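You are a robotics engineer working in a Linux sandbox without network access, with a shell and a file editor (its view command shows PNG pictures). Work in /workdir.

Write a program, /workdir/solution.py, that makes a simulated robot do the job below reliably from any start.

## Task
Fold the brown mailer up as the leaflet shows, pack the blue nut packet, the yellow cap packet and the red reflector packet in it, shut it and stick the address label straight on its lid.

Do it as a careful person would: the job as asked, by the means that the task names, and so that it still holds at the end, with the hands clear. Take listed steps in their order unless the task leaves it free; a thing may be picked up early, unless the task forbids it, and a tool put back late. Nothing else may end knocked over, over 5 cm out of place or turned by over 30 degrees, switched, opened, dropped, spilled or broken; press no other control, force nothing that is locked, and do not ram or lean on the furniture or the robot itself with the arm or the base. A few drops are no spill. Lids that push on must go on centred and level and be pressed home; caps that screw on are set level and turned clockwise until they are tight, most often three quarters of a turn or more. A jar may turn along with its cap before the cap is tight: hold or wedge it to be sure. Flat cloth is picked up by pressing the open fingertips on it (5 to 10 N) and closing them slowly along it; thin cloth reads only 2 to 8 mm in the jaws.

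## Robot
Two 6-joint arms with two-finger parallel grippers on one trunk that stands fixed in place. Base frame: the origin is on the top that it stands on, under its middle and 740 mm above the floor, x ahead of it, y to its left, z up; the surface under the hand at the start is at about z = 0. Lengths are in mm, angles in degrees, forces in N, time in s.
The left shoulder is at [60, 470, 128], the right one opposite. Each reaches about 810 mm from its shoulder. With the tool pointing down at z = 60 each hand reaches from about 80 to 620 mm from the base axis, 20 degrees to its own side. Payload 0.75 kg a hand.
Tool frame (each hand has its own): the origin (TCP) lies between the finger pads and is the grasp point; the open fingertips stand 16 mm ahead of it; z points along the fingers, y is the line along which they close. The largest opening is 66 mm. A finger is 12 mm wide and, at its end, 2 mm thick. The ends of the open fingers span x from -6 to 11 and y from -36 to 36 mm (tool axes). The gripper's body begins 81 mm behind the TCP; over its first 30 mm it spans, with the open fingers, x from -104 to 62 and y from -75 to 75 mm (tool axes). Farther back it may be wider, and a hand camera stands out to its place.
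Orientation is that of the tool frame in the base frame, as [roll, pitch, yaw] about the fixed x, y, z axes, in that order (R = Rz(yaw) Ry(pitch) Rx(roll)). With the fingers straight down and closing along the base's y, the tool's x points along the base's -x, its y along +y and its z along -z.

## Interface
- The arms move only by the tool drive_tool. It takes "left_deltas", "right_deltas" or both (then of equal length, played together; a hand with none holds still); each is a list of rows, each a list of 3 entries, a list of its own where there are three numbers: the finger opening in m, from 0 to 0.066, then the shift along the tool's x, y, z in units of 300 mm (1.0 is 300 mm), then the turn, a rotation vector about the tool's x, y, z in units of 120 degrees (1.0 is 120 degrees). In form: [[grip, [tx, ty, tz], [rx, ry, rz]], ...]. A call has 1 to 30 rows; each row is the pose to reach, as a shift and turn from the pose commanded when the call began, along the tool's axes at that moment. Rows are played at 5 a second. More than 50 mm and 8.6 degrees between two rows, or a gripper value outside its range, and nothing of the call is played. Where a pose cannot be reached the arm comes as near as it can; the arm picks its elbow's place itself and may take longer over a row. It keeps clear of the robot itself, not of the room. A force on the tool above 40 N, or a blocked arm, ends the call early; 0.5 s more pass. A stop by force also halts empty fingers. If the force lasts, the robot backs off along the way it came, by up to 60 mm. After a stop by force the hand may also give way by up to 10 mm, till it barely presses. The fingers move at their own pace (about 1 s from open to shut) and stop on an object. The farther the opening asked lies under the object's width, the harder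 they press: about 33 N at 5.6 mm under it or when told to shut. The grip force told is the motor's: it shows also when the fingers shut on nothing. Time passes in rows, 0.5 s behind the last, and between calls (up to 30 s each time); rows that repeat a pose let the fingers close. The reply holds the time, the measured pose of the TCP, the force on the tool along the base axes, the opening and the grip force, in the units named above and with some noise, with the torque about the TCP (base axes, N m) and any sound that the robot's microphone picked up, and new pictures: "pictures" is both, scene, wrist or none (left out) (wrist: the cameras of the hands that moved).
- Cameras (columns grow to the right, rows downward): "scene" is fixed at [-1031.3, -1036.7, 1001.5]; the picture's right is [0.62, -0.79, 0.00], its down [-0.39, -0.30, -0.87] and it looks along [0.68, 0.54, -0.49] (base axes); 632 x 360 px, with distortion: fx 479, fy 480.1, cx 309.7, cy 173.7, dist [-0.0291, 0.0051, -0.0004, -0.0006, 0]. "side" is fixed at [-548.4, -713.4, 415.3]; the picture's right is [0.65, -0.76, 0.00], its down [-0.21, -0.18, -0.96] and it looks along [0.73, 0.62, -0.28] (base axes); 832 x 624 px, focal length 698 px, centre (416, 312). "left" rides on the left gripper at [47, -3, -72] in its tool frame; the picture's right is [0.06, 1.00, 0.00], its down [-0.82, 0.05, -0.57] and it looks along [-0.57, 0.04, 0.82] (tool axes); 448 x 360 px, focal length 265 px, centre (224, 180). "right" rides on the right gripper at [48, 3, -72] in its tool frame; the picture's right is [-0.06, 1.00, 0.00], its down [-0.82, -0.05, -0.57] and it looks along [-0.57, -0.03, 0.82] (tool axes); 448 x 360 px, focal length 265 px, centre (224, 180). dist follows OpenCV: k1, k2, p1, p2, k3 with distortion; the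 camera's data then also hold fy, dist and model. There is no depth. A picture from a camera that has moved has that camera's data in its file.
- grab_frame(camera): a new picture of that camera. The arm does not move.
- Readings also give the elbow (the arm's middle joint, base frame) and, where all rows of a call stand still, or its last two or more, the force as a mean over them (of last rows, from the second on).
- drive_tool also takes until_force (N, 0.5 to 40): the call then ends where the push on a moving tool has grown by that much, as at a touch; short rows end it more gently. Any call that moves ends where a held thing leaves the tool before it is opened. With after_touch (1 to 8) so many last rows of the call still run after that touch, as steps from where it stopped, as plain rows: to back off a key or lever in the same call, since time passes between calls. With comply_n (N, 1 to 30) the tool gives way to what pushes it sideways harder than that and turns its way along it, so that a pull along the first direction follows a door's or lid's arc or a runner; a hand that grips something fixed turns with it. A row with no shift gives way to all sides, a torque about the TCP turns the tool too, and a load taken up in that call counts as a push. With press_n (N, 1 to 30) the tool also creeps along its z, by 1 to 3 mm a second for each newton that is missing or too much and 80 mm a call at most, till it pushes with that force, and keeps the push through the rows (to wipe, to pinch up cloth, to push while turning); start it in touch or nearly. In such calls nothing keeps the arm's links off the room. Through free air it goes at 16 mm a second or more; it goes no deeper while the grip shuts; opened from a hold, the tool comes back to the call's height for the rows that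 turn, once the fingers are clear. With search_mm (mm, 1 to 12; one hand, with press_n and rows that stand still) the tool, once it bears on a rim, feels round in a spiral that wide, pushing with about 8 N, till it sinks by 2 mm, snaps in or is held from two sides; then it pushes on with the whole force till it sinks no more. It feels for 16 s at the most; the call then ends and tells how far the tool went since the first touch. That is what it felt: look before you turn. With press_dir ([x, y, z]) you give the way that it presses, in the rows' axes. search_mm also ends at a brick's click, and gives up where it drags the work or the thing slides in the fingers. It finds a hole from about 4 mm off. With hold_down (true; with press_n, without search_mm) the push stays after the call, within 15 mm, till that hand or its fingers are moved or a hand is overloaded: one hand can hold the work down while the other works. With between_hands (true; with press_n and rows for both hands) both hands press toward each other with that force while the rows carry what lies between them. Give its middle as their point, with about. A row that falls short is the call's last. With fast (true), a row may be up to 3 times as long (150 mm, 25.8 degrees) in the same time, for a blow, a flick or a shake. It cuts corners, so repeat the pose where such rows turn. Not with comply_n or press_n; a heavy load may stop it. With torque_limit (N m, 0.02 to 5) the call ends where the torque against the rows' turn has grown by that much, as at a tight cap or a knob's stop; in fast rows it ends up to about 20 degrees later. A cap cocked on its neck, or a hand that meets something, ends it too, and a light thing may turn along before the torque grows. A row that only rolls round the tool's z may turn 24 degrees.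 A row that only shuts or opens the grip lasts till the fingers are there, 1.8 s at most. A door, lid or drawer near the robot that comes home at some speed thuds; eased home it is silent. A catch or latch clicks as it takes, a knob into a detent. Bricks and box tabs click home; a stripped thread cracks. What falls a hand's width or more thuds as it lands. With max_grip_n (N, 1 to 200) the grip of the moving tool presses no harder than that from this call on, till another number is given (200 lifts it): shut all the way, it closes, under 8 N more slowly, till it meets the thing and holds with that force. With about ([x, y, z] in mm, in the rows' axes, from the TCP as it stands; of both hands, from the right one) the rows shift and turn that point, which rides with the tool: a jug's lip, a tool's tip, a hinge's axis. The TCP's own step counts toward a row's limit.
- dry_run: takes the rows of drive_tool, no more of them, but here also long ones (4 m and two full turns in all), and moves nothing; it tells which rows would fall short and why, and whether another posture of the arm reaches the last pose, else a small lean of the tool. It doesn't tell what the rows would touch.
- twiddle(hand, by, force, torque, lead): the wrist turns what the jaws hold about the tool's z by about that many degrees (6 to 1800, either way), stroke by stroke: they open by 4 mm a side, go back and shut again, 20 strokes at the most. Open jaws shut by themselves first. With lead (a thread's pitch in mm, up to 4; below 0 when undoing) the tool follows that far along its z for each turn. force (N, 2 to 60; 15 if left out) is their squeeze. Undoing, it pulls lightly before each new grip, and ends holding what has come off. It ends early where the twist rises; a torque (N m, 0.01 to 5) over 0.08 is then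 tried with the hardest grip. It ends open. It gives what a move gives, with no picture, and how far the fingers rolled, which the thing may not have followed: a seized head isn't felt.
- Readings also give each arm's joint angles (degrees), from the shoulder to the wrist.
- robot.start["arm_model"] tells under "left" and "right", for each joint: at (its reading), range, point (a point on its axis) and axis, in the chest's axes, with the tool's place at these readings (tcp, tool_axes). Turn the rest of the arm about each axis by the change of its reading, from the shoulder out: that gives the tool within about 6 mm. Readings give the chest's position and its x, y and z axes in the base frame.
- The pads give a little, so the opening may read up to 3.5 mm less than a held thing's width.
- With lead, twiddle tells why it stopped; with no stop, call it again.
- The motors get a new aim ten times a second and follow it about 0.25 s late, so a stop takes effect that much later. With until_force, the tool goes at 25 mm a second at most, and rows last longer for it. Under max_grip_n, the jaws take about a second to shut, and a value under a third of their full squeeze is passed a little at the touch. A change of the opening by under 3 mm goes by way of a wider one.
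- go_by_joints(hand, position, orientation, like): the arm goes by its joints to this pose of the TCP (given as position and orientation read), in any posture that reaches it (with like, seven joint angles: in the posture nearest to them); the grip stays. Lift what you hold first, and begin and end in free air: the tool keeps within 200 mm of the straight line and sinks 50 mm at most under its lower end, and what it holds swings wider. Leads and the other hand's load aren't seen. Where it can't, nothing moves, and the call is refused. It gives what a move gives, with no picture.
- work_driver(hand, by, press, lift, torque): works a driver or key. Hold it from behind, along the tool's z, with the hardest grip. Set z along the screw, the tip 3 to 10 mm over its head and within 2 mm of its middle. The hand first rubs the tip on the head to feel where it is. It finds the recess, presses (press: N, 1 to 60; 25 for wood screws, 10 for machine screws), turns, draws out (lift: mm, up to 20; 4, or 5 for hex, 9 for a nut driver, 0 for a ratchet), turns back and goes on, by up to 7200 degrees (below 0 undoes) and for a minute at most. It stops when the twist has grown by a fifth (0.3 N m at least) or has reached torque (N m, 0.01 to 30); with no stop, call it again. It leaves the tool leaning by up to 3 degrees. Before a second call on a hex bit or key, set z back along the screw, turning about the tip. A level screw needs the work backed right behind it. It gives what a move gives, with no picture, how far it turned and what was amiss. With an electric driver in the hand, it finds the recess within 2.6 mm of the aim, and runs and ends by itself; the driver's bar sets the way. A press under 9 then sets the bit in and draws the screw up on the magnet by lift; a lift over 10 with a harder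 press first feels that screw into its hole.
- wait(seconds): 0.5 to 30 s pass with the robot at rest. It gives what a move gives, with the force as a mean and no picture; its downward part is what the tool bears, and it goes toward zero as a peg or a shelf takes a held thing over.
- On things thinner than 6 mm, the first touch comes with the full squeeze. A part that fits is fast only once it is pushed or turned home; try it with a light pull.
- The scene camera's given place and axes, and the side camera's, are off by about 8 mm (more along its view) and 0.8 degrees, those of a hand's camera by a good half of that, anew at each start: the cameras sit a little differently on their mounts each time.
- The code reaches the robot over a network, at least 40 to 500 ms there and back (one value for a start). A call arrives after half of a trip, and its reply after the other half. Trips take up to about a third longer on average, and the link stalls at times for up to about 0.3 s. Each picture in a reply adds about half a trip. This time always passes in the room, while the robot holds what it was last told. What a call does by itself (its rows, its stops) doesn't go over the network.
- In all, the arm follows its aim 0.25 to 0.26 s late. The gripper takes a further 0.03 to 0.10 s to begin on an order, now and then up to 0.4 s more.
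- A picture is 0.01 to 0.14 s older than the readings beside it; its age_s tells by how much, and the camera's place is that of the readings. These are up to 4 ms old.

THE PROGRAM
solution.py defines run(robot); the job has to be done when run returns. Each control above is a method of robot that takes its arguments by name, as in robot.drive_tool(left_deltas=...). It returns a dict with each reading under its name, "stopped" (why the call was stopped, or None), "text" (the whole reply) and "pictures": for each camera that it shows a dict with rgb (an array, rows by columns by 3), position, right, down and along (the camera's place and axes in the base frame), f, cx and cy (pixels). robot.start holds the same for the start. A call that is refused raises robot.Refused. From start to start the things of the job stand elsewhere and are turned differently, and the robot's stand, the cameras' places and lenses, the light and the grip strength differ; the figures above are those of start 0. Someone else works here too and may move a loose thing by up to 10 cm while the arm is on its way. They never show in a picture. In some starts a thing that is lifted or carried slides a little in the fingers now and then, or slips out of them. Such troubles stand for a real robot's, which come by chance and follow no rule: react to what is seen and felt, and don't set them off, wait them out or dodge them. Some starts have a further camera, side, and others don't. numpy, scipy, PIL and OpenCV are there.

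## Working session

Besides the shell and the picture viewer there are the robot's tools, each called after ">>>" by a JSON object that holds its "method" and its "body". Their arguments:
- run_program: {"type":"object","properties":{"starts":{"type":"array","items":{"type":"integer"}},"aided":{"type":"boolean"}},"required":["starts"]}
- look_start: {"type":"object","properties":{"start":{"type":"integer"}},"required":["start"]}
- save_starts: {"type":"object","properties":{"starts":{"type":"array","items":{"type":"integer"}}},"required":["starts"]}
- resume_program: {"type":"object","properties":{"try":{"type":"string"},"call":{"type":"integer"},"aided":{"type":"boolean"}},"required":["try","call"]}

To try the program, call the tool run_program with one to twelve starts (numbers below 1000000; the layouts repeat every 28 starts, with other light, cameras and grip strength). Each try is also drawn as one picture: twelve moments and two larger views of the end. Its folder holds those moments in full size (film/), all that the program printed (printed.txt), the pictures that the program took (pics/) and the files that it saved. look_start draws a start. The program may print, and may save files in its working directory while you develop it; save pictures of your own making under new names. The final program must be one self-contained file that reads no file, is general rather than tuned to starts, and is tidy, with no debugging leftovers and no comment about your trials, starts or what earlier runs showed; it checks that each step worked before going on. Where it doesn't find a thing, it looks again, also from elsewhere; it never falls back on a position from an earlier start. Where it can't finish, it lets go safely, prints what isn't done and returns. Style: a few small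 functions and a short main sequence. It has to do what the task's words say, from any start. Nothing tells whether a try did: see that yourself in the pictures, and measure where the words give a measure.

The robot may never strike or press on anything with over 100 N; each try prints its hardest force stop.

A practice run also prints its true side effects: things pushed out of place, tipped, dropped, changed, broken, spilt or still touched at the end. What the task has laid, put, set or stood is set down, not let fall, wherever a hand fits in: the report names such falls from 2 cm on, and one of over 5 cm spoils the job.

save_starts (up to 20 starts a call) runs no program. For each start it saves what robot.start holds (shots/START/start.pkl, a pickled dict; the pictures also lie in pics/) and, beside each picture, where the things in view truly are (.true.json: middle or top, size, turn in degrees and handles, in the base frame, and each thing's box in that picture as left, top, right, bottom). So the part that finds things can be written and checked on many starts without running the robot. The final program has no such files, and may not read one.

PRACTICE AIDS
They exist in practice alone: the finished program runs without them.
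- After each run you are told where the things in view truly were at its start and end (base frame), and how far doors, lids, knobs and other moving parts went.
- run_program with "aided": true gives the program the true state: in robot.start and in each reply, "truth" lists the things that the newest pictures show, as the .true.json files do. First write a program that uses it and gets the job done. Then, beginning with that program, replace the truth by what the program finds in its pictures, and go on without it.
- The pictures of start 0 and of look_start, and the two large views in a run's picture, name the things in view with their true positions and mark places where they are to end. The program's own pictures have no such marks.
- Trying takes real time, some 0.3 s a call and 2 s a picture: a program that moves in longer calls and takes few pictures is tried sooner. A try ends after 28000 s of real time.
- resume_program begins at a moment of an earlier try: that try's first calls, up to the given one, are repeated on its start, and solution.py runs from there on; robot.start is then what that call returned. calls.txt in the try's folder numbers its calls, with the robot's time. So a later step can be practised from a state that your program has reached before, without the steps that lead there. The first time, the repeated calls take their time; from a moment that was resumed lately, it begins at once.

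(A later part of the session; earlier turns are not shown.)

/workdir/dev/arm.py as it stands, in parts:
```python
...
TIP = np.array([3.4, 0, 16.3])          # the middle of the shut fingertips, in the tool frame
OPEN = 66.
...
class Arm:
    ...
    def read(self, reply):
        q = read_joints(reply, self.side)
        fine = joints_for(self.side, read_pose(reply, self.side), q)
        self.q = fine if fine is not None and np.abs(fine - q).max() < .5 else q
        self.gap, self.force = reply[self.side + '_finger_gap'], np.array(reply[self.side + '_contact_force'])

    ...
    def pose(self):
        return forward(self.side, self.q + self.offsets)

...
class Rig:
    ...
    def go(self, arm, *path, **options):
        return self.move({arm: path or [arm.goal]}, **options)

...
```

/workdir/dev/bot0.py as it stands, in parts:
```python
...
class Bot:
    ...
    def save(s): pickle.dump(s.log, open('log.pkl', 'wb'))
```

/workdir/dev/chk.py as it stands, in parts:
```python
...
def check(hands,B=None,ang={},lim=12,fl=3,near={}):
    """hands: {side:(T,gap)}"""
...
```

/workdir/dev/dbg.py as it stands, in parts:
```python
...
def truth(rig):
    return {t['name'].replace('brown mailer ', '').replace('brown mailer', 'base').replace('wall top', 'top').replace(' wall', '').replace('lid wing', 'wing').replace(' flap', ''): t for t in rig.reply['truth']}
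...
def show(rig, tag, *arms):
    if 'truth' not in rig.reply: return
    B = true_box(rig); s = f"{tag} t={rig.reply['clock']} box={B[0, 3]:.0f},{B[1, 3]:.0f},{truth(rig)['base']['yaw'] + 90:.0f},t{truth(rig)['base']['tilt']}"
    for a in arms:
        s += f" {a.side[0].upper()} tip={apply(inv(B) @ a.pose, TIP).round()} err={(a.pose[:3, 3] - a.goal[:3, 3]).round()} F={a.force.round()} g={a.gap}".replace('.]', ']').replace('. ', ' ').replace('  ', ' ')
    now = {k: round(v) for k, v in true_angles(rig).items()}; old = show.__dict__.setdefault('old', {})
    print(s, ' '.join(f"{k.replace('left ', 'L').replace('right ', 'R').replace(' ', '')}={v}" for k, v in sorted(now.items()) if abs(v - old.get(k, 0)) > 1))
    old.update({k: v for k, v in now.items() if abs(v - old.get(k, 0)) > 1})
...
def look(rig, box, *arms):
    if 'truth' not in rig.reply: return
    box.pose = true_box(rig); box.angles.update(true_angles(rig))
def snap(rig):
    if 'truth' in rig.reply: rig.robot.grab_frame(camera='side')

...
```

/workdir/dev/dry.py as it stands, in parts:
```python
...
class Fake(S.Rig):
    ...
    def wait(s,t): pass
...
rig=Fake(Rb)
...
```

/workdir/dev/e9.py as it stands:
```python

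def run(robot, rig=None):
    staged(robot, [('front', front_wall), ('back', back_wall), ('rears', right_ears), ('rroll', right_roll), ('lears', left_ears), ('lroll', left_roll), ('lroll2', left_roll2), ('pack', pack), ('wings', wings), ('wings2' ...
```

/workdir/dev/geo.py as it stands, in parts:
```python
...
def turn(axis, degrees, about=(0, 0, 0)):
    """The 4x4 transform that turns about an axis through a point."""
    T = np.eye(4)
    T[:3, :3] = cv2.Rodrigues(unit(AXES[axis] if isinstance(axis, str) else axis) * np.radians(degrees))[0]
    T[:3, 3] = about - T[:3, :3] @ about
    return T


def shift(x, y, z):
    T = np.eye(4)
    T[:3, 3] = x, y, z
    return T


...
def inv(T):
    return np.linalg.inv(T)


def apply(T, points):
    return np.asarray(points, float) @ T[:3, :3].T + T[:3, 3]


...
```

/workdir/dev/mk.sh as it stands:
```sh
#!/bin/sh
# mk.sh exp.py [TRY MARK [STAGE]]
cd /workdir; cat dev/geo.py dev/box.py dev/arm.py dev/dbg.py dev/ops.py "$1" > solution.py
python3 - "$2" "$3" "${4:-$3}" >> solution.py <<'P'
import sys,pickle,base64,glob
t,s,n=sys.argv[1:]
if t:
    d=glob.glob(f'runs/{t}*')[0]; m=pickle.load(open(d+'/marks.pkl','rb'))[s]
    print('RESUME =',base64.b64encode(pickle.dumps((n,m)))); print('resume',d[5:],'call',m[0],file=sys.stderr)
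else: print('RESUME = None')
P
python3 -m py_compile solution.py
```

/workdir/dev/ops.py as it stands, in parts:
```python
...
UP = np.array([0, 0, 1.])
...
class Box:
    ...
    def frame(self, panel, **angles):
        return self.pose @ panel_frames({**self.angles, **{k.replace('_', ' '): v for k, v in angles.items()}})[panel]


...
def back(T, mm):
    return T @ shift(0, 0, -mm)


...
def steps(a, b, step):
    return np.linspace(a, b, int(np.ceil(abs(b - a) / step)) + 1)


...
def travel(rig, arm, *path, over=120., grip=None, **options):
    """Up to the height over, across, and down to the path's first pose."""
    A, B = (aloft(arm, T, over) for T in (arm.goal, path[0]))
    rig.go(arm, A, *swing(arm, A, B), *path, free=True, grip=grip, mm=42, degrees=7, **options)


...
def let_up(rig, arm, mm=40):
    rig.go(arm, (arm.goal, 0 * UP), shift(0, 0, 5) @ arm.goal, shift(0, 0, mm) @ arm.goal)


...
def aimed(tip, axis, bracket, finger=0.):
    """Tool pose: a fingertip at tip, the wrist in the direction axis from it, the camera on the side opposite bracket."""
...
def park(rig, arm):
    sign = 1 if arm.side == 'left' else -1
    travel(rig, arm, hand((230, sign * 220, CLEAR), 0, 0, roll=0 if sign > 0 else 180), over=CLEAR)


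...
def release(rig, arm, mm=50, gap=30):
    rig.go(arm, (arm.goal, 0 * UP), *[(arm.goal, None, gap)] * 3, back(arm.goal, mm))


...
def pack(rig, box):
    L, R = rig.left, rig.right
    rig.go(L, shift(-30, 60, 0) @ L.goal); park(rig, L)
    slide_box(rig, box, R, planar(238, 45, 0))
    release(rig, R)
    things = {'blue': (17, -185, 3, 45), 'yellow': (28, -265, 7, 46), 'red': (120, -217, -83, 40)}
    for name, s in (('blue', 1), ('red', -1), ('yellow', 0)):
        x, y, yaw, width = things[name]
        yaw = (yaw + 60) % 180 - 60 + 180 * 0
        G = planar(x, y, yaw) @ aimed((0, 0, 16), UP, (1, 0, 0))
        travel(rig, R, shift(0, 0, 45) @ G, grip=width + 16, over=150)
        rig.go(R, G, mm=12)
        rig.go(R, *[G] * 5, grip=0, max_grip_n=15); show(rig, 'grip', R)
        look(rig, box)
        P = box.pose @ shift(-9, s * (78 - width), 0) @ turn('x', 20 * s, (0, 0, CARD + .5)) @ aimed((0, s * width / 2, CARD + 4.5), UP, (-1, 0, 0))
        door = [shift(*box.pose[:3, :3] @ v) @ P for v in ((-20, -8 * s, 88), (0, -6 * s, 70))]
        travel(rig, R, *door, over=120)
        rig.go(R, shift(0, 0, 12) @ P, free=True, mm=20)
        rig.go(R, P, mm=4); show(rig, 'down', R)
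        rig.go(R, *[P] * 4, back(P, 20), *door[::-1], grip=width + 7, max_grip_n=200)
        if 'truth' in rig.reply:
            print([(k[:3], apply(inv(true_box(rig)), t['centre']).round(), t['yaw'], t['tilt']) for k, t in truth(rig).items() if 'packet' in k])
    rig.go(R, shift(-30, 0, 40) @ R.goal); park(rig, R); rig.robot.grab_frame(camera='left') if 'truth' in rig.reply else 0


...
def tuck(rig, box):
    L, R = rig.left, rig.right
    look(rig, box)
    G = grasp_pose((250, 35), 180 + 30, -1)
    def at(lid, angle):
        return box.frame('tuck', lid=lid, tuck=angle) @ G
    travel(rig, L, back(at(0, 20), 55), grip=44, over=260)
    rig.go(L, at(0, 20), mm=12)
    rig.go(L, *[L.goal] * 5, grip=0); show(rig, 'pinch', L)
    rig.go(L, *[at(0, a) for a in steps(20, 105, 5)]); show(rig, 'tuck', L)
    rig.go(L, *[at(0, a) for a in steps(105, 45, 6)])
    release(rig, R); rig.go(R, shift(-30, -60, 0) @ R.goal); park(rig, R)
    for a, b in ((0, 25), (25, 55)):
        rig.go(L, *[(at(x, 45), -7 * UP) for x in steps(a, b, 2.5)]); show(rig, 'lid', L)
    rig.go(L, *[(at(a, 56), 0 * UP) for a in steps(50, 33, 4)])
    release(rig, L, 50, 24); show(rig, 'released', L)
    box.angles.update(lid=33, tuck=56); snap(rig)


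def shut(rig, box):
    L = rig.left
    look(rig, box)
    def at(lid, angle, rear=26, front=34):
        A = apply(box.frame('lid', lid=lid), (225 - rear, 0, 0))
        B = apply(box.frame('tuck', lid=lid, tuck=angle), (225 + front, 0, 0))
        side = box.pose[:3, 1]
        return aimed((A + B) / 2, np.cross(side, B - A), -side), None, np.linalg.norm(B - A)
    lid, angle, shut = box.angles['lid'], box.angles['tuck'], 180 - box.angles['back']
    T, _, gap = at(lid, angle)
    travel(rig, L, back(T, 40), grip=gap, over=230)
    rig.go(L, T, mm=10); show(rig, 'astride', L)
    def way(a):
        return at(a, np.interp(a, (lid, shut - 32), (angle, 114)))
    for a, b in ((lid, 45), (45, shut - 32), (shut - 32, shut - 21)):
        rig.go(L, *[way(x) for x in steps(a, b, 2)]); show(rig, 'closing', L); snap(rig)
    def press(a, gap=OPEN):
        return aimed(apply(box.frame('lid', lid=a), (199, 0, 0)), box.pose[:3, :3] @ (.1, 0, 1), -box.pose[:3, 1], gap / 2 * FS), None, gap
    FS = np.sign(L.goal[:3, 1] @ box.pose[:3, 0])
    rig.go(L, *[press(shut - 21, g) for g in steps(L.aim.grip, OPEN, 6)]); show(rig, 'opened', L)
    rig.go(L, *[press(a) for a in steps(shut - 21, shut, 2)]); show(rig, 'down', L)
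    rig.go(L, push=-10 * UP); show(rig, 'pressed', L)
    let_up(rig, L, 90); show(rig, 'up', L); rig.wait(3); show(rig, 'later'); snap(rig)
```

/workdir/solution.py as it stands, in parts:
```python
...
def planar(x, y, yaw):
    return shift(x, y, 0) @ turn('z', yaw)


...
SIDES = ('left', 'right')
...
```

View /workdir/pics/m.png

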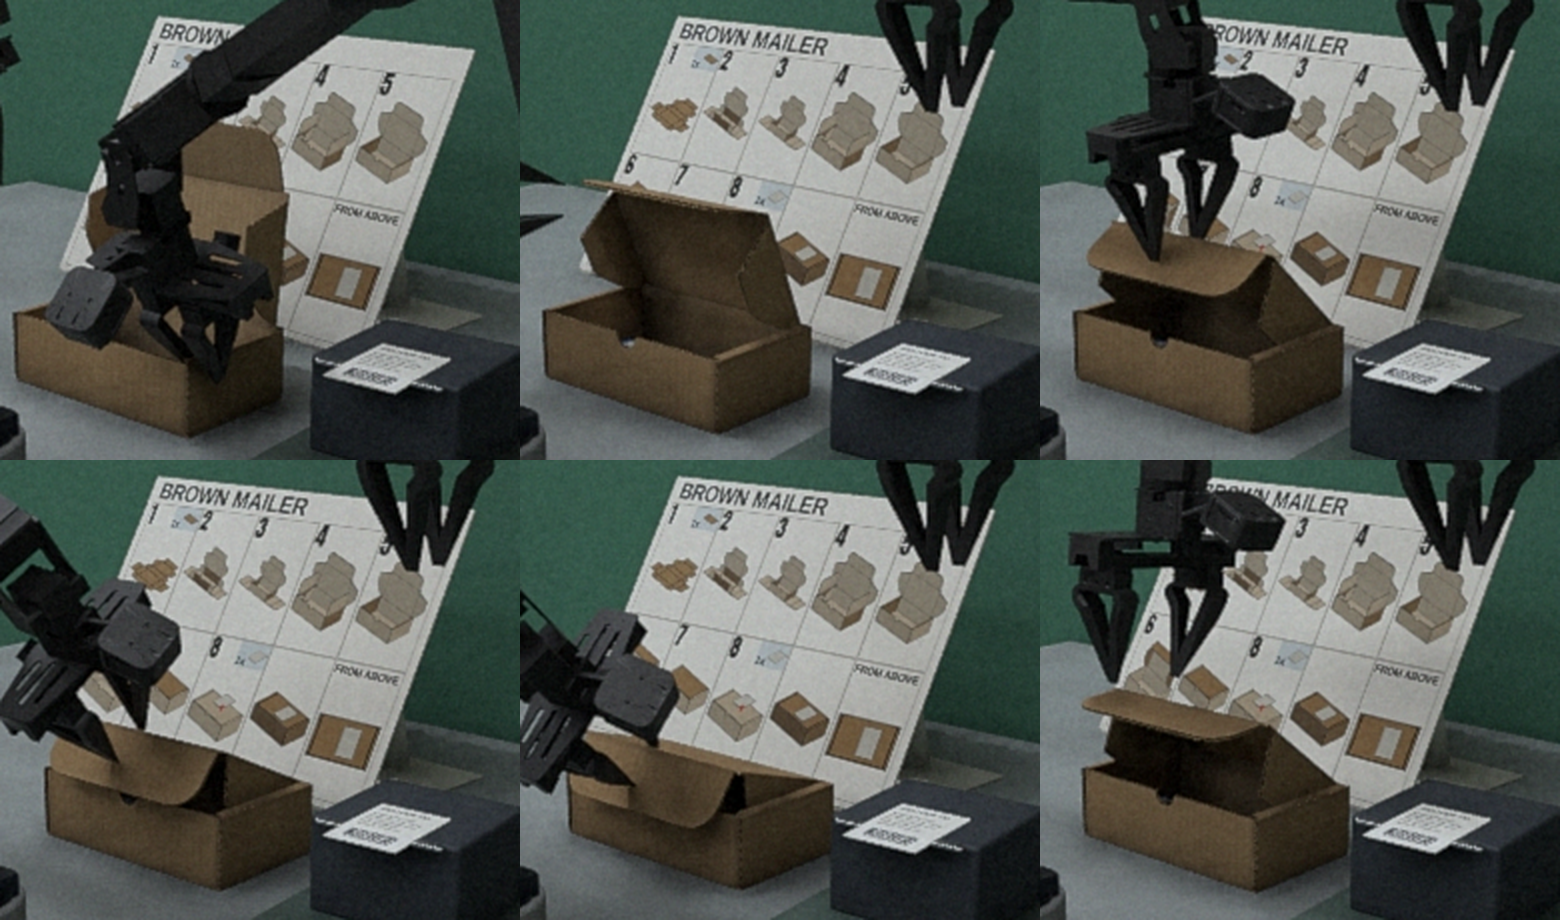

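```bash
cd /workdir; python3 - <<'E'
s=open('dev/ops.py').read()
s=s.replace("release(rig, L, 50, 24); show(rig, 'released', L)\n    box.angles.update(lid=33, tuck=56); snap(rig)","release(rig, L, 70, 24); show(rig, 'released', L)\n    box.angles.update(lid=26, tuck=54)")
a=s.index('def shut')
s=s[:a]+'''def shut(rig, box):
    L, R = rig.left, rig.right
    rig.go(L, back(L.goal, 25))
    look(rig, box)
    stop = box.pose @ aimed((60, 0, 35), (.5, -.5, 1), (0, 1, 0))
    travel(rig, R, shift(*box.pose[:3, :3] @ (20, -20, 50)) @ stop, grip=0, over=250)
    rig.go(R, shift(*box.pose[:3, 0] * 10) @ stop, stop, mm=15)
    look(rig, box); show(rig, 'stop', R)
    def astride(tip, finger, gap):
        return aimed(tip, box.pose[:3, :3] @ (-.27, 0, 1), -box.pose[:3, 1], finger * gap / 2), None, gap
    lid, angle, shut = box.angles['lid'], box.angles['tuck'], 180 - box.angles['back']
    FS = np.sign(astride((0, 0, 0), 0, 0)[0][:3, 1] @ box.pose[:3, 0])
    def way(a):
        return astride(apply(box.frame('tuck', lid=a, tuck=np.interp(a, (lid, shut - 32), (angle, 110))), (225 + 32, 0, 0)), -FS, 44)
    T = way(lid)[0]
    travel(rig, L, shift(0, 0, 30) @ T, grip=44, over=230)
    rig.go(L, T, mm=10); show(rig, 'astride', L)
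    for a, b in ((lid, 45), (45, shut - 32), (shut - 32, shut - 21)):
        rig.go(L, *[way(x) for x in steps(a, b, 2)]); show(rig, 'closing', L); snap(rig)
    rear = apply(L.goal, TIP + (0, FS * 22, 0))
    rig.go(L, *[astride(rear, FS, g) for g in steps(44, OPEN, 4)]); show(rig, 'opened', L)
    spot = apply(inv(box.frame('lid', lid=shut - 21)), rear) * (1, 1, 0)
    rig.go(L, *[astride(apply(box.frame('lid', lid=a), spot), FS, OPEN) for a in steps(shut - 21, shut, 2)]); show(rig, 'down', L)
    rig.go(L, push=-10 * UP); show(rig, 'pressed', L)
    let_up(rig, L, 90); show(rig, 'up', L); rig.wait(3); show(rig, 'later'); snap(rig)
    rig.go(R, shift(20, -20, 120) @ R.goal)
'''
open('dev/ops.py','w').write(s)
E
sh dev/mk.sh dev/e9.py; python3 dev/dry.py shut 2>&1 | cut -c1-230; sh dev/mk.sh dev/e9.py 041 shut
```

```text
travel:456<shut:855 {'rq': '[ 50  -9  38  -0  79 -41]..[ 56  41  89  36 100 -26]'}
shut:856<staged:390 {'R:f+/lid': -6, 'R:rail/lid': -1}
shut:866<staged:390 {'LR:f+/rail': 15, 'L:f-/tuck': -1}
shut:868<staged:390 {'LR:f+/rail': 15, 'L:f-/tuck': -2, 'L:f+/lid': 4, 'L:f+/tuck': -1}
shut:868<staged:390 {'L:f+/lid': 2, 'L:f+/tuck': -1, 'LR:f+/rail': 18, 'L:cam/tuck': -2}
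shut:868<staged:390 {'LR:f+/rail': 18, 'L:cam/tuck': -9, 'L:f+/lid': 2, 'L:f+/tuck': -1, 'L:rail/tuck': -4, 'LR:rail/rail': 20, 'L:bracket/tuck': 5}
shut:870<staged:390 {'LR:rail/rail': 20, 'LR:f+/rail': 19, 'L:rail/tuck': -4, 'L:bracket/tuck': 4, 'L:cam/tuck': -7, 'L:f+/tuck': -1, 'L:f-/front': 3}
shut:872<staged:390 {'LR:f+/rail': 16, 'L:rail/tuck': -9, 'L:cam/tuck': 1, 'L:f+/tuck': -1, 'L:f-/front': 5, 'L:bracket/tuck': 6, 'L:motor/tuck': -1, 'LR:rail/rail': 22}
shut:873<staged:390 {'LR:rail/rail': 22, 'L:rail/tuck': -2, 'L:motor/tuck': -1, 'L:f+/tuck': 4}
let_up:474<shut:874 {'LR:rail/rail': 22, 'L:rail/tuck': -2, 'L:motor/tuck': -1, 'L:f+/tuck': -1, 'LR:f+/rail': 22, 'L:cam/tuck': 2}
shut:875<staged:390 {'R:f+/lid': -1, 'R:f-/lid': 3}
calls 227 sim s 554.3000000000001resume 041_start0 call 257
```

```bash
cd /workdir; grep -n "lid=26\|lid=33" dev/ops.py; cat > dev/t.py <<'E'
import sys; sys.path[:0]=['/workdir/dev','/workdir']
from chk import *
import solution as S
B=planar(245,45,0); ang=dict(front=90,back=86,lid=26,tuck=54)
for sd in SIDES: ang.update({sd+' outer':90,sd+' top':90,sd+' inner':90,sd+' wing':88,sd+' back ear':90,sd+' front ear':90})
T=B@S.aimed((60,0,35),(.5,-.5,1),(0,1,0))
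print(check({'right':(T,0)},B,ang,20,20))
E
python3 dev/t.py
```

```text
456:    box.angles.update(lid=26, tuck=54)
({'R:rail/lid': -1, 'R:rail/tuck': 16, 'R:rail/right wing': 14, 'R:cam/lid': 8, 'R:cam/right wing': 9, 'R:f+/back': -7, 'R:f+/lid': -6, 'R:f-/back': -1, 'R:f-/lid': 9}, {'right': array([ 52.2,  45.6,  60.4,  36.8,  72.9, -42.9])})
```

```bash
cd /workdir; sed -i 's/aimed((60, 0, 35), (.5, -.5, 1), (0, 1, 0))/aimed((60, 0, 45), (.75, -.6, 1), (0, 1, 0))/; s/planar(238, 45, 0)/planar(226, 48, 0)/' dev/ops.py; sed -i 's/(60,0,35),(.5,-.5,1)/(60,0,45),(.75,-.6,1)/' dev/t.py; sh dev/mk.sh dev/e9.py; python3 dev/t.py; sh dev/mk.sh dev/e9.py 041 shut
```

```text
({'R:rail/lid': 20, 'R:cam/lid': 15, 'R:cam/right wing': 15, 'R:f+/back': -4, 'R:f+/lid': -3, 'R:f-/back': -1, 'R:f-/lid': 7}, {'right': array([ 49.5,  49.8,  54.4,  44.5,  81. , -41.3])})resume 041_start0 call 257
```

>>> {"method": "resume_program", "body": {"try": "041_start0", "call": 257, "aided": true}}

```text
start 0: the program ran to its end; ended at 702 s after 18 calls; force stops 0; side effects: none; picture: runs/042_start0/film.png
truly, at the start (base frame, mm): brown mailer middle [102.0, 191.0, 2.0], turned -83.0 degrees; blue nut packet middle [17.0, -185.0, 20.0], turned 3.0 degrees; brown mailer inside top [106.0, 192.0, 3.0], turned -83.0 degrees; yellow cap packet middle [28.0, -265.0, 20.0], turned 7.0 degrees; red reflector packet middle [120.0, -217.0, 20.0], turned -83.0 degrees; address label middle [217.0, -209.0, 87.0], turned -85.0 degrees; brown mailer right lid wing middle [284.0, 103.0, 2.0], turned to 0.0 degrees (shut 90.0, open 0.0); brown mailer right back ear middle [200.0, 82.0, 2.0], turned to 0.0 degrees (shut 90.0, open 0.0); brown mailer right inner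 wall middle [124.0, -1.0, 2.0], turned to 0.0 degrees (shut 90.0, open 0.0); label feeder middle [260.0, -206.0, 49.0], turned -85.0 degrees; brown mailer right wall top middle [120.0, 31.0, 2.0], turned to 0.0 degrees (shut 90.0, open 0.0); brown mailer right outer wall middle [116.0, 64.0, 2.0], turned to -0.0 degrees (shut 90.0, open 0.0); brown mailer lid middle [271.0, 211.0, 2.0], turned to -0.0 degrees (shut 90.0, open 0.0); mailer leaflet middle [520.0, 153.0, 133.0], turned -94.0 degrees; brown mailer back wall middle [187.0, 201.0, 2.0], turned to -0.0 degrees (shut 90.0, open 0.0); brown mailer tuck flap middle [351.0, 220.0, 2.0], turned to -0.0 degrees (shut 90.0, open 0.0)
truly, at the end (base frame, mm): brown mailer middle [248.0, 43.0, 2.0], turned -91.0 degrees; blue nut packet middle [241.0, 102.0, 11.0], turned 179.0 degrees; yellow cap packet middle [237.0, 44.0, 11.0], turned 180.0 degrees; red reflector packet middle [239.0, -15.0, 11.0], turned 0.0 degrees; address label middle [217.0, -209.0, 87.0], turned -85.0 degrees; brown mailer tuck flap middle [194.0, 44.0, 124.0], turned to 50.6 degrees (shut 90.0, open 0.0); brown mailer lid middle [262.0, 43.0, 95.0], turned to 52.1 degrees (shut 90.0, open 0.0); brown mailer right lid wing middle [247.0, -44.0, 78.0], turned to 88.9 degrees (shut 90.0, open 0.0); brown mailer front wall middle [192.0, 44.0, 31.0], turned to 90.7 degrees (shut 90.0, open 0.0); brown mailer left lid wing middle [249.0, 131.0, 78.0], turned to 87.9 degrees (shut 90.0, open 0.0); brown mailer right wall top middle [247.0, -52.0, 61.0], turned to 80.9 degrees (shut 90.0, open 0.0); brown mailer left wall top middle [249.0, 138.0, 61.0], turned to 82.6 degrees (shut 90.0, open 0.0); brown mailer back wall middle [305.0,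 42.0, 31.0], turned to 89.2 degrees (shut 90.0, open 0.0); brown mailer right inner wall middle [247.0, -48.0, 33.0], turned to 98.3 degrees (shut 90.0, open 0.0); brown mailer left inner wall middle [249.0, 134.0, 32.0], turned to 96.7 degrees (shut 90.0, open 0.0); brown mailer right outer wall middle [247.0, -55.0, 31.0], turned to 89.6 degrees (shut 90.0, open 0.0)
truly, parts that move: brown mailer right lid wing turns from 90 (shut) to 0 (open) degrees: 0 at the start, -0.2 to 168.9 on the way, 88.9 at the end; brown mailer right back ear turns from 90 (shut) to 0 (open) degrees: 0 at the start, 0 to 0 on the way, 0 at the end; brown mailer right inner wall turns from 90 (shut) to 0 (open) degrees: 0 at the start, 0 to 98.3 on the way, 98.3 at the end; brown mailer right wall top turns from 90 (shut) to 0 (open) degrees: 0 at the start, 0 to 82.3 on the way, 80.9 at the end; brown mailer right outer wall turns from 90 (shut) to 0 (open) degrees: -0 at the start, -0 to 90.4 on the way, 89.6 at the end; brown mailer lid turns from 90 (shut) to 0 (open) degrees: -0 at the start, -3.1 to 87.2 on the way, 52.1 at the end; brown mailer back wall turns from 90 (shut) to 0 (open) degrees: -0 at the start, -0 to 89.2 on the way, 89.2 at the end; brown mailer tuck flap turns from 90 (shut) to 0 (open) degrees: -0 at the start, -0 to 104.4 on the way, 50.6 at the end
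== shut 257
stop t=670.8 box=247,46,0,t0 R tip=[62 0 40] err=[ 0 0 -5] F=[ 6 6 -1] g=0.0 back=88 Lbackear=90 Linner=97 Lwing=88 lid=25 Rinner=98 Router=90 Rtop=81 Rwing=89 tuck=54
astride t=676.9 box=247,46,0,t0 L tip=[ 8  0 178] err=[2 0 2] F=[ 1 -2 1] g=43.7 
closing t=680.0 box=247,45,0,t0 L tip=[-25 -1 127] err=[-4 -2 -1] F=[-1 1 4] g=43.9 front=91 lid=47 tuck=80
closing t=683.3 box=249,43,1,t0 L tip=[-31 -1 94] err=[-8 -5 1] F=[-4 -0 6] g=44.4 Ltop=83 lid=62 tuck=92
closing t=686.1 box=251,43,0,t0 L tip=[-38 -2 72] err=[-10 -5 -1] F=[-4 -0 5] g=44.4 lid=79 tuck=77
opened t=688.9 box=251,43,0,t0 L tip=[-40  1 68] err=[-1 -2 -2] F=[ 0 -4 2] g=66.0 tuck=65
down t=692.2 box=250,43,0,t0 L tip=[-41  1 58] err=[-0 -2 4] F=[-3 4 13] g=66.0 lid=87 tuck=50
pressed t=693.7 box=250,43,0,t0 L tip=[-42  1 57] err=[-1 -2 3] F=[-2 3 22] g=66.0 
up t=696.0 box=249,43,0,t0 L tip=[-42  0 140] err=[-2 -3 -3] F=[-0 -0 -3] g=66.0 lid=52
later t=699.8 box=249,43,0,t0 
== end 275
```

```bash
cd /workdir; python3 - <<'E'
s=open('dev/ops.py').read()
a=s.index("    def way(a):\n        return astride("); b=s.index("    rear = apply(L.goal")
s=s[:a]+'''    def way(a):
        share = np.interp(a, (lid, shut - 38), (0, 1))
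        T = astride(apply(box.frame('tuck', lid=a, tuck=angle + (118 - angle) * share), (225 + 36, 0, 0)), -FS, 44)[0]
        return T, box.pose[:3, :3] @ (4.5, 0, -2) * share
    T = way(lid)[0]
    travel(rig, L, shift(0, 0, 30) @ T, grip=44, over=230)
    rig.go(L, T, mm=10); show(rig, 'astride', L)
    for a, b in ((lid, 42), (42, shut - 38), (shut - 38, shut - 30), (shut - 30, shut - 21)):
        rig.go(L, *[way(x) for x in steps(a, b, 2)]); show(rig, 'closing', L)
    snap(rig)
'''+s[b:]
s=s.replace("for g in steps(44, OPEN, 4)]); show","for g in steps(44, OPEN, 4)], push=0 * UP); show")
s=s.replace("astride(rear, FS, g) for g","(astride(rear, FS, g)[0], -2 * UP, g) for g")
open('dev/ops.py','w').write(s)
E
sh dev/mk.sh dev/e9.py 041 shut
```

```text
resume 041_start0 call 257
```

>>> {"method": "resume_program", "body": {"try": "041_start0", "call": 257, "aided": true}}

```text
start 0: the program ran to its end; ended at 703 s after 17 calls; force stops 0; side effects: none; picture: runs/043_start0/film.png
truly, at the start (base frame, mm): brown mailer middle [102.0, 191.0, 2.0], turned -83.0 degrees; blue nut packet middle [17.0, -185.0, 20.0], turned 3.0 degrees; brown mailer inside top [106.0, 192.0, 3.0], turned -83.0 degrees; yellow cap packet middle [28.0, -265.0, 20.0], turned 7.0 degrees; red reflector packet middle [120.0, -217.0, 20.0], turned -83.0 degrees; address label middle [217.0, -209.0, 87.0], turned -85.0 degrees; brown mailer right lid wing middle [284.0, 103.0, 2.0], turned to 0.0 degrees (shut 90.0, open 0.0); brown mailer right back ear middle [200.0, 82.0, 2.0], turned to 0.0 degrees (shut 90.0, open 0.0); brown mailer right inner wall middle [124.0, -1.0, 2.0], turned to 0.0 degrees (shut 90.0, open 0.0); label feeder middle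 [260.0, -206.0, 49.0], turned -85.0 degrees; brown mailer right wall top middle [120.0, 31.0, 2.0], turned to 0.0 degrees (shut 90.0, open 0.0); brown mailer right outer wall middle [116.0, 64.0, 2.0], turned to -0.0 degrees (shut 90.0, open 0.0); brown mailer lid middle [271.0, 211.0, 2.0], turned to -0.0 degrees (shut 90.0, open 0.0); mailer leaflet middle [520.0, 153.0, 133.0], turned -94.0 degrees; brown mailer back wall middle [187.0, 201.0, 2.0], turned to -0.0 degrees (shut 90.0, open 0.0); brown mailer tuck flap middle [351.0, 220.0, 2.0], turned to -0.0 degrees (shut 90.0, open 0.0)
truly, at the end (base frame, mm): brown mailer middle [247.0, 44.0, 2.0], turned -91.0 degrees; blue nut packet middle [240.0, 104.0, 11.0], turned 179.0 degrees; brown mailer inside top [251.0, 44.0, 3.0], turned -91.0 degrees; yellow cap packet middle [237.0, 46.0, 11.0], turned 180.0 degrees; red reflector packet middle [239.0, -14.0, 11.0], turned 0.0 degrees; address label middle [217.0, -209.0, 87.0], turned -85.0 degrees; brown mailer lid middle [250.0, 44.0, 58.0], turned to 94.3 degrees (shut 90.0, open 0.0); brown mailer front wall middle [191.0, 45.0, 31.0], turned to 90.6 degrees (shut 90.0, open 0.0); brown mailer tuck flap middle [194.0, 45.0, 30.0], turned to 84.9 degrees (shut 90.0, open 0.0); brown mailer right wall top middle [246.0, -51.0, 61.0], turned to 80.9 degrees (shut 90.0, open 0.0); brown mailer left wall top middle [248.0, 139.0, 61.0], turned to 82.6 degrees (shut 90.0, open 0.0); brown mailer right lid wing middle [250.0, -43.0, 37.0], turned to 89.0 degrees (shut 90.0, open 0.0); brown mailer back wall middle [304.0, 44.0, 31.0], turned to 88.0 degrees (shut 90.0, open 0.0); brown mailer right inner wall middle [246.0, -47.0, 33.0], turned to 98.3 degrees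 (shut 90.0, open 0.0); brown mailer left inner wall middle [248.0, 136.0, 32.0], turned to 96.7 degrees (shut 90.0, open 0.0); brown mailer right outer wall middle [246.0, -54.0, 31.0], turned to 89.6 degrees (shut 90.0, open 0.0)
truly, parts that move: brown mailer right lid wing turns from 90 (shut) to 0 (open) degrees: 0 at the start, 0 to 89 on the way, 89 at the end; brown mailer right back ear turns from 90 (shut) to 0 (open) degrees: 0 at the start, 0 to 89.5 on the way, 89.5 at the end; brown mailer right inner wall turns from 90 (shut) to 0 (open) degrees: 0 at the start, 0 to 98.3 on the way, 98.3 at the end; brown mailer right wall top turns from 90 (shut) to 0 (open) degrees: 0 at the start, 0 to 80.9 on the way, 80.9 at the end; brown mailer right outer wall turns from 90 (shut) to 0 (open) degrees: -0 at the start, -0 to 89.6 on the way, 89.6 at the end; brown mailer lid turns from 90 (shut) to 0 (open) degrees: -0 at the start, -0 to 94.4 on the way, 94.3 at the end; brown mailer back wall turns from 90 (shut) to 0 (open) degrees: -0 at the start, -0 to 88 on the way, 88 at the end; brown mailer tuck flap turns from 90 (shut) to 0 (open) degrees: -0 at the start, -0 to 107.4 on the way, 84.9 at the end
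== shut 257
stop t=670.8 box=247,46,0,t0 R tip=[62 1 41] err=[-0 1 -4] F=[ 5 6 -1] g=0.0 back=88 Linner=97 Lwing=88 lid=25 Rbackear=90 Rinner=98 Router=90 Rtop=81 Rwing=89 tuck=54
astride t=676.9 box=247,46,0,t0 L tip=[ 4 -0 178] err=[ 2 -0 2] F=[ 1 -2 1] g=43.7 
closing t=679.9 box=247,46,0,t0 L tip=[-20 -2 126] err=[-1 -2 -1] F=[-2 0 5] g=43.9 front=91 lid=45 tuck=90
closing t=682.2 box=250,44,0,t0 L tip=[-23 -2 98] err=[-6 -4 -1] F=[-4 0 5] g=44.2 Ltop=83 lid=58 tuck=106
closing t=684.1 box=251,44,0,t0 L tip=[-25 -2 87] err=[-3 -4 2] F=[-4 0 7] g=44.9 lid=65
closing t=686.1 box=253,43,0,t0 L tip=[-30 -1 71] err=[-5 -4 1] F=[-5 0 6] g=44.9 lid=79 tuck=98
opened t=689.2 box=250,44,0,t0 L tip=[-32  1 61] err=[ 2 -1 -5] F=[ 2 -4 2] g=66.0 lid=84 tuck=94
down t=692.5 box=249,45,0,t0 L tip=[-33  1 51] err=[ 1 -0 -3] F=[-2 -1 3] g=65.8 lid=94 tuck=85
pressed t=693.7 box=249,45,0,t0 L tip=[-33  1 50] err=[ 0 -0 -3] F=[-0 2 14] g=66.0 
up t=696.0 box=249,45,0,t0 L tip=[-34 -0 140] err=[-1 -1 -3] F=[ 1 -1 -2] g=65.8 Louter=90
later t=699.8 box=248,45,0,t0 
== end 274
```

```bash
cd /workdir
cat dev/rect2.py; python3 - <<'E'
import glob,json,numpy as np,cv2
from PIL import Image
ims=[]
for n in range(28):
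    f=glob.glob(f'/workdir/shots/{n}/pics/*side.png')
    if not f: continue
    d=json.load(open(f[0][:-4]+'.true.json'))
    t=[t for t in d['things'] if 'leaflet' in t['name']]
    if not t: continue
    l,tp,r,b=t[0]['box']
    im=Image.open(f[0]).convert('RGB').crop((int(l+(r-l)*.45),int(tp+(b-tp)*.45),r,b)).resize((300,260),Image.LANCZOS); ims.append(im)
print(len(ims)); ims=ims[:10]
W=Image.new('RGB',(1500,520))
for i,m in enumerate(ims): W.paste(m,((i%5)*300,(i//5)*260))
W.save('/workdir/pics/m.png')
for n in range(28):
    T={}
    for f in glob.glob(f'/workdir/shots/{n}/pics/*.true.json'):
        for t in json.load(open(f))['things']: T[t['name']]=t
    g=lambda k:(f"{T[k]['centre'][0]:.0f},{T[k]['centre'][1]:.0f},{T[k]['yaw']:.0f}" if k in T else '-')
    print(n,'|'.join(g(k) for k in('address label','label feeder','blue nut packet','yellow cap packet','red reflector packet')),end='   ' if n%2==0 else '\n')
E
```

```text
import pickle,glob
for f in ('geo','box','arm','flat'): exec(open(f'/workdir/dev/{f}.py').read())
data=pickle.load(open('cal.pkl','rb'))
print(data.keys(), data[(0,'right')][0].keys())
ims=[]
for st in (0,1,2):
  L=pickle.load(open(f'runs/004_start{st}/log.pkl','rb'))
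  for h in ('right','left'):
    for d in data[st,h]:
        r=min((r for r in L if h in r.get('pictures',{})),key=lambda r:np.abs(read_joints(r,h)-d['q']).sum())
        p=r['pictures'][h]; s=6
        X,Y=np.meshgrid(65-np.arange(130*s)/s,-75-np.arange(160*s)/s,indexing='ij')
        P=apply(d['T'],np.stack([X,Y,X*0+3],-1)); u=project(p,P).astype('f4')
        im=cv2.remap(p['rgb'],u[...,0],u[...,1],cv2.INTER_CUBIC)
        ims.append(((im.max(2)>60).mean()*1000-np.linalg.norm(P[390,480])*.7,im,st,h))
ims.sort(key=lambda a:-a[0]); print([(round(a[0]),)+a[2:] for a in ims[:5]])
out=[]
for a in ims[:2]:
    im=a[1].copy()
    for y in range(80,235,10):
        cv2.line(im,((y-75)*6,380),((y-75)*6,400),(255,0,0),1); cv2.putText(im,str(y),((y-75)*6-10,415),0,.4,(255,255,0),1)
    for x in range(-60,65,10): cv2.line(im,(40,(65-x)*6),(55,(65-x)*6),(255,0,0),1); cv2.putText(im,str(x),(5,(65-x)*6+4),0,.4,(255,255,0),1)
    out.append(im)
cv2.imwrite('pics/m.png',np.hstack(out)[...,::-1])
26
0 217,-209,-85|260,-206,-85|17,-185,3|28,-265,7|120,-217,-83   1 211,-163,-91|254,-164,-91|14,-118,-3|17,-198,1|113,-160,-89
2 228,-180,-94|271,-183,-94|33,-126,-6|33,-206,-2|130,-173,-92   3 248,-247,-108|289,-261,-108|72,-148,-20|52,-226,-16|155,-217,-106
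4 230,-222,-92|272,-224,-92|33,-176,-4|35,-256,0|132,-219,-90   5 219,-175,-89|262,-174,-89|20,-139,-1|27,-218,3|121,-177,-87
6 252,-235,-99|294,-242,-99|62,-165,-11|55,-245,-7|155,-220,-97   7 232,-193,-84|275,-188,-84|31,-175,4|45,-254,8|135,-204,-82
8 221,-253,-103|263,-262,-103|37,-170,-15|24,-249,-11|126,-231,-101   9 250,-160,-91|293,-162,-91|53,-115,-3|56,-195,1|152,-158,-89
10 245,-160,-87|288,-157,-87|45,-132,1|55,-211,5|147,-165,-85   11 243,-226,-95|286,-229,-95|49,-169,-7|47,-249,-3|145,-217,-93
12 220,-182,-90|263,-182,-90|22,-144,-2|28,-224,2|122,-183,-88   13 208,-173,-88|251,-171,-88|8,-140,0|16,-219,4|110,-176,-86
14 213,-211,-96|256,-215,-96|20,-151,-8|17,-231,-4|116,-201,-94   15 207,-203,-86|249,-200,-86|6,-176,2|16,-255,6|109,-209,-84
16 219,-223,-98|262,-228,-98|29,-156,-10|23,-236,-6|122,-209,-96   17 229,-207,-92|272,-209,-92|33,-160,-4|35,-240,0|131,-204,-90
18 202,-157,-91|245,-158,-91|6,-112,-3|9,-192,1|105,-155,-89   19 215,-196,-100|258,-203,-100|27,-123,-12|18,-202,-8|119,-179,-98
20 229,-193,-101|271,-201,-101|41,-117,-13|32,-197,-9|132,-175,-99   21 233,-159,-91|276,-160,-91|36,-116,-3|40,-196,1|135,-158,-89
22 238,-201,-91|281,-202,-91|41,-157,-3|44,-238,1|140,-199,-89   23 213,-218,-93|256,-220,-93|17,-168,-5|18,-249,-1|115,-213,-91
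24 215,-162,-90|258,-162,-90|17,-122,-2|22,-202,2|117,-162,-88   25 230,-173,-89|273,-172,-89|31,-138,-1|38,-217,3|132,-175,-87
26 220,-224,-92|263,-226,-92|24,-176,-4|26,-257,0|122,-220,-90   27 207,-240,-95|250,-244,-95|13,-183,-7|11,-263,-3|109,-232,-93
```

View /workdir/pics/m.png

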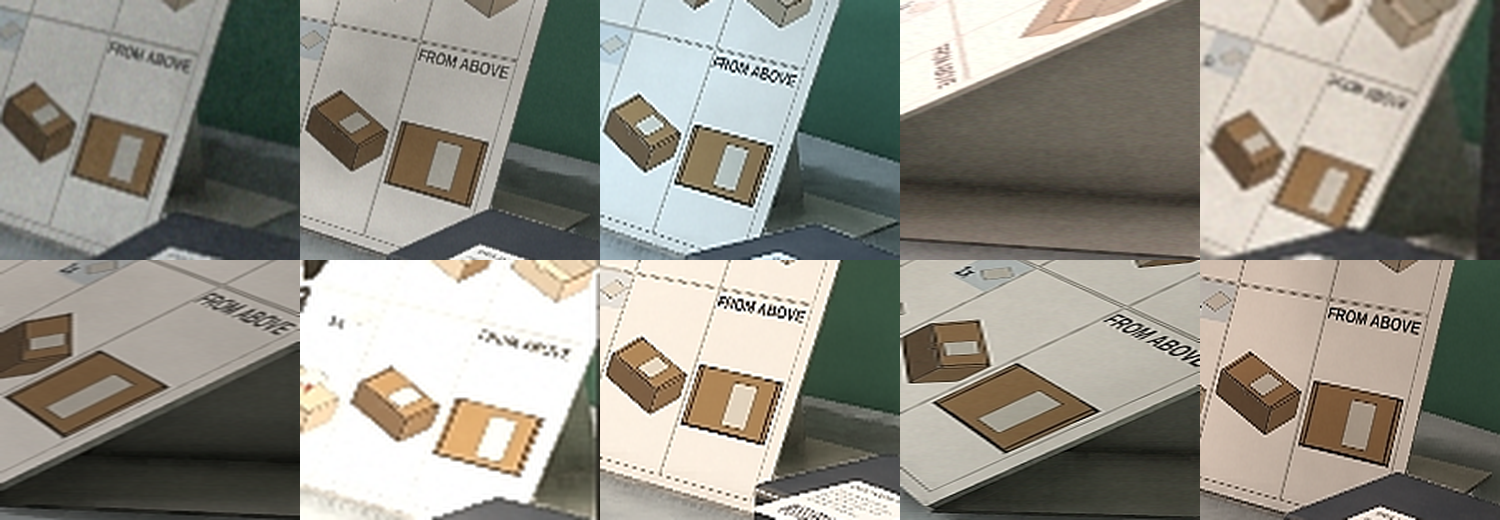

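```bash
cd /workdir; cat >> dev/ops.py <<'E'


def label_hand(frame, pitch, x=-26., z=0.):
    """The tool pinching the near end of a label that lies in frame."""
    a = np.radians(pitch)
    return frame @ aimed((x, 0, z), (-np.cos(a), 0, np.sin(a)), (0, 1, 0))


def tell_label(rig, tag, arm):
    if 'truth' in rig.reply:
        t = truth(rig).get('address label')
        print(tag, 'tip', apply(arm.pose, TIP).round(), 'F', arm.force.round(), 'g', arm.gap, t and (t['centre'], t['size'], t['yaw'], t['tilt']))


def take_label(rig, box):
    L, R = rig.left, rig.right
    park(rig, L)
    S = shift(217, -209, 87) @ turn('z', 5)
    G = label_hand(S, 20)
    travel(rig, R, back(G, 45), grip=30, over=200, pictures='wrist' if 'truth' in rig.reply else 'none')
    rig.go(R, G, mm=10, pictures='wrist'); tell_label(rig, 'at', R)
    rig.go(R, *[G] * 4, grip=0); tell_label(rig, 'pinched', R); snap(rig)
    for x, z in ((1, 8), (4, 20), (9, 35), (12, 60)):
        rig.go(R, label_hand(S, 20, -26 + x, z), mm=4); tell_label(rig, 'peel', R)
    snap(rig)
    for p in (10, 30):
        rig.go(R, label_hand(S, p, -40, 80), pictures='wrist'); tell_label(rig, f'pitch {p}', R); snap(rig)
E
sed -i "s/('end'/('label', take_label), ('end'/" dev/e9.py; sh dev/mk.sh dev/e9.py; python3 dev/dry.py take_label 2>&1 | cut -c1-230; sh dev/mk.sh dev/e9.py 043 end label
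```

```text
travel:456<take_label:898 {'R:f+/tuck': -6, 'R:f-/lid': -6, 'R:f-/tuck': -9, 'R:f-/right wing': 5}
take_label:899<staged:390 {'R:f+/feeder': -1}
take_label:900<staged:390 {'R:f+/feeder': -3, 'R:f-/feeder': 1}
take_label:902<staged:390 {'R:f+/feeder': -1, 'R:f-/feeder': 4}
take_label:902<staged:390 {'R:f+/feeder': 6, 'R:f-/feeder': 12}
calls 238 sim s 575.8000000000001resume 043_start0 call 274
```

>>> {"method": "resume_program", "body": {"try": "043_start0", "call": 274, "aided": true}}

```text
start 0: the program ran to its end; ended at 732 s after 15 calls; force stops 0; side effects: parcel label is still touched; picture: runs/044_start0/film.png
truly, at the start (base frame, mm): brown mailer middle [102.0, 191.0, 2.0], turned -83.0 degrees; blue nut packet middle [17.0, -185.0, 20.0], turned 3.0 degrees; brown mailer inside top [106.0, 192.0, 3.0], turned -83.0 degrees; yellow cap packet middle [28.0, -265.0, 20.0], turned 7.0 degrees; red reflector packet middle [120.0, -217.0, 20.0], turned -83.0 degrees; address label middle [217.0, -209.0, 87.0], turned -85.0 degrees; brown mailer right lid wing middle [284.0, 103.0, 2.0], turned to 0.0 degrees (shut 90.0, open 0.0); brown mailer right back ear middle [200.0, 82.0, 2.0], turned to 0.0 degrees (shut 90.0, open 0.0); brown mailer right inner wall middle [124.0, -1.0, 2.0], turned to 0.0 degrees (shut 90.0, open 0.0); label feeder middle [260.0, -206.0, 49.0], turned -85.0 degrees; brown mailer right wall top middle [120.0, 31.0, 2.0], turned to 0.0 degrees (shut 90.0, open 0.0); brown mailer right outer wall middle [116.0, 64.0, 2.0], turned to -0.0 degrees (shut 90.0, open 0.0); brown mailer lid middle [271.0, 211.0, 2.0], turned to -0.0 degrees (shut 90.0, open 0.0); mailer leaflet middle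 [520.0, 153.0, 133.0], turned -94.0 degrees; brown mailer back wall middle [187.0, 201.0, 2.0], turned to -0.0 degrees (shut 90.0, open 0.0); brown mailer tuck flap middle [351.0, 220.0, 2.0], turned to -0.0 degrees (shut 90.0, open 0.0)
truly, at the end (base frame, mm): brown mailer middle [247.0, 44.0, 2.0], turned -91.0 degrees; blue nut packet middle [240.0, 104.0, 11.0], turned 179.0 degrees; brown mailer inside top [251.0, 44.0, 3.0], turned -91.0 degrees; yellow cap packet middle [237.0, 46.0, 11.0], turned 180.0 degrees; red reflector packet middle [239.0, -14.0, 11.0], turned 0.0 degrees; address label middle [198.0, -212.0, 151.0], turned -86.0 degrees; label feeder middle [260.0, -206.0, 49.0], turned -85.0 degrees; spares board middle [150.0, -215.0, 6.0], turned -85.0 degrees; brown mailer right wall top middle [246.0, -51.0, 61.0], turned to 80.9 degrees (shut 90.0, open 0.0); brown mailer right outer wall middle [246.0, -54.0, 31.0], turned to 89.6 degrees (shut 90.0, open 0.0); brown mailer right inner wall middle [246.0, -47.0, 33.0], turned to 98.3 degrees (shut 90.0, open 0.0); brown mailer right lid wing middle [250.0, -43.0, 37.0], turned to 89.0 degrees (shut 90.0, open 0.0); brown mailer left wall top middle [248.0, 139.0, 61.0], turned to 82.6 degrees (shut 90.0, open 0.0); brown mailer right back ear middle [278.0, -51.0, 31.0], turned to 89.5 degrees (shut 90.0, open 0.0); brown mailer left outer wall middle [248.0, 143.0, 31.0], turned to 89.6 degrees (shut 90.0, open 0.0); brown mailer left inner wall middle [248.0, 136.0, 32.0], turned to 96.7 degrees (shut 90.0, open 0.0)
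truly, parts that move: brown mailer right lid wing turns from 90 (shut) to 0 (open) degrees: 0 at the start, 0 to 89 on the way, 89 at the end; brown mailer right back ear turns from 90 (shut) to 0 (open) degrees: 0 at the start, 0 to 89.5 on the way, 89.5 at the end; brown mailer right inner wall turns from 90 (shut) to 0 (open) degrees: 0 at the start, 0 to 98.3 on the way, 98.3 at the end; brown mailer right wall top turns from 90 (shut) to 0 (open) degrees: 0 at the start, 0 to 80.9 on the way, 80.9 at the end; brown mailer right outer wall turns from 90 (shut) to 0 (open) degrees: -0 at the start, -0 to 89.6 on the way, 89.6 at the end; brown mailer lid turns from 90 (shut) to 0 (open) degrees: -0 at the start, -0 to 94.4 on the way, 94.3 at the end; brown mailer back wall turns from 90 (shut) to 0 (open) degrees: -0 at the start, -0 to 88 on the way, 88 at the end; brown mailer tuck flap turns from 90 (shut) to 0 (open) degrees: -0 at the start, -0 to 107.4 on the way, 84.9 at the end
== label 274
at tip [ 190. -211.   87.] F [-1.  1.  2.] g 30.0 ([217.0, -209.0, 87.0], [56.0, 80.0, 0.0], -85.0, 0)
pinched tip [ 190. -210.   92.] F [-4. -2. 12.] g 0.0 ([218.0, -209.0, 91.0], [56.0, 80.0, 0.0], -85.0, 0)
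peel tip [ 191. -210.   95.] F [-1.  2. -2.] g 0.0 ([218.0, -209.0, 93.0], [56.0, 80.0, 0.0], -85.0, 4)
peel tip [ 194. -210.  107.] F [ 1.  1. -3.] g 0.0 ([221.0, -210.0, 99.0], [56.0, 80.0, 0.0], -86.0, 17)
peel tip [ 199. -210.  121.] F [ 0. -0. -3.] g 0.0 ([224.0, -210.0, 109.0], [56.0, 80.0, 0.0], -86.0, 26)
peel tip [ 202. -210.  147.] F [ 0.  0. -2.] g 0.0 ([227.0, -210.0, 135.0], [56.0, 80.0, 0.0], -86.0, 26)
pitch 10 tip [ 176. -211.  168.] F [ 1. -2.  0.] g 0.0 ([203.0, -211.0, 160.0], [56.0, 80.0, 0.0], -86.0, 16)
pitch 30 tip [ 176. -211.  167.] F [-0. -0. -2.] g 0.0 ([199.0, -212.0, 151.0], [56.0, 80.0, 0.0], -86.0, 36)
== end 289
```

```bash
cd /workdir; ls runs/044_start0/pics/*.png; python3 - <<'E'
import glob
from PIL import Image
d='/workdir/runs/044_start0/pics/'
s=[Image.open(f).convert('RGB').crop((380,230,604,410)).resize((448,360),Image.LANCZOS) for f in sorted(glob.glob(d+'*side.png'))]
r=[Image.open(f).convert('RGB') for f in sorted(glob.glob(d+'*right.png'))]
ims=[s[0],s[2],s[3],r[0],r[1],r[-1]]
W=Image.new('RGB',(448*3,720))
for i,m in enumerate(ims): W.paste(m,((i%3)*448,(i//3)*360))
W.save('/workdir/pics/m.png')
E
```

```text
runs/044_start0/pics/339_right.png
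runs/044_start0/pics/340_right.png
runs/044_start0/pics/342_side.png
runs/044_start0/pics/347_side.png
runs/044_start0/pics/348_right.png
runs/044_start0/pics/349_side.png
runs/044_start0/pics/350_right.png
runs/044_start0/pics/351_side.png
```

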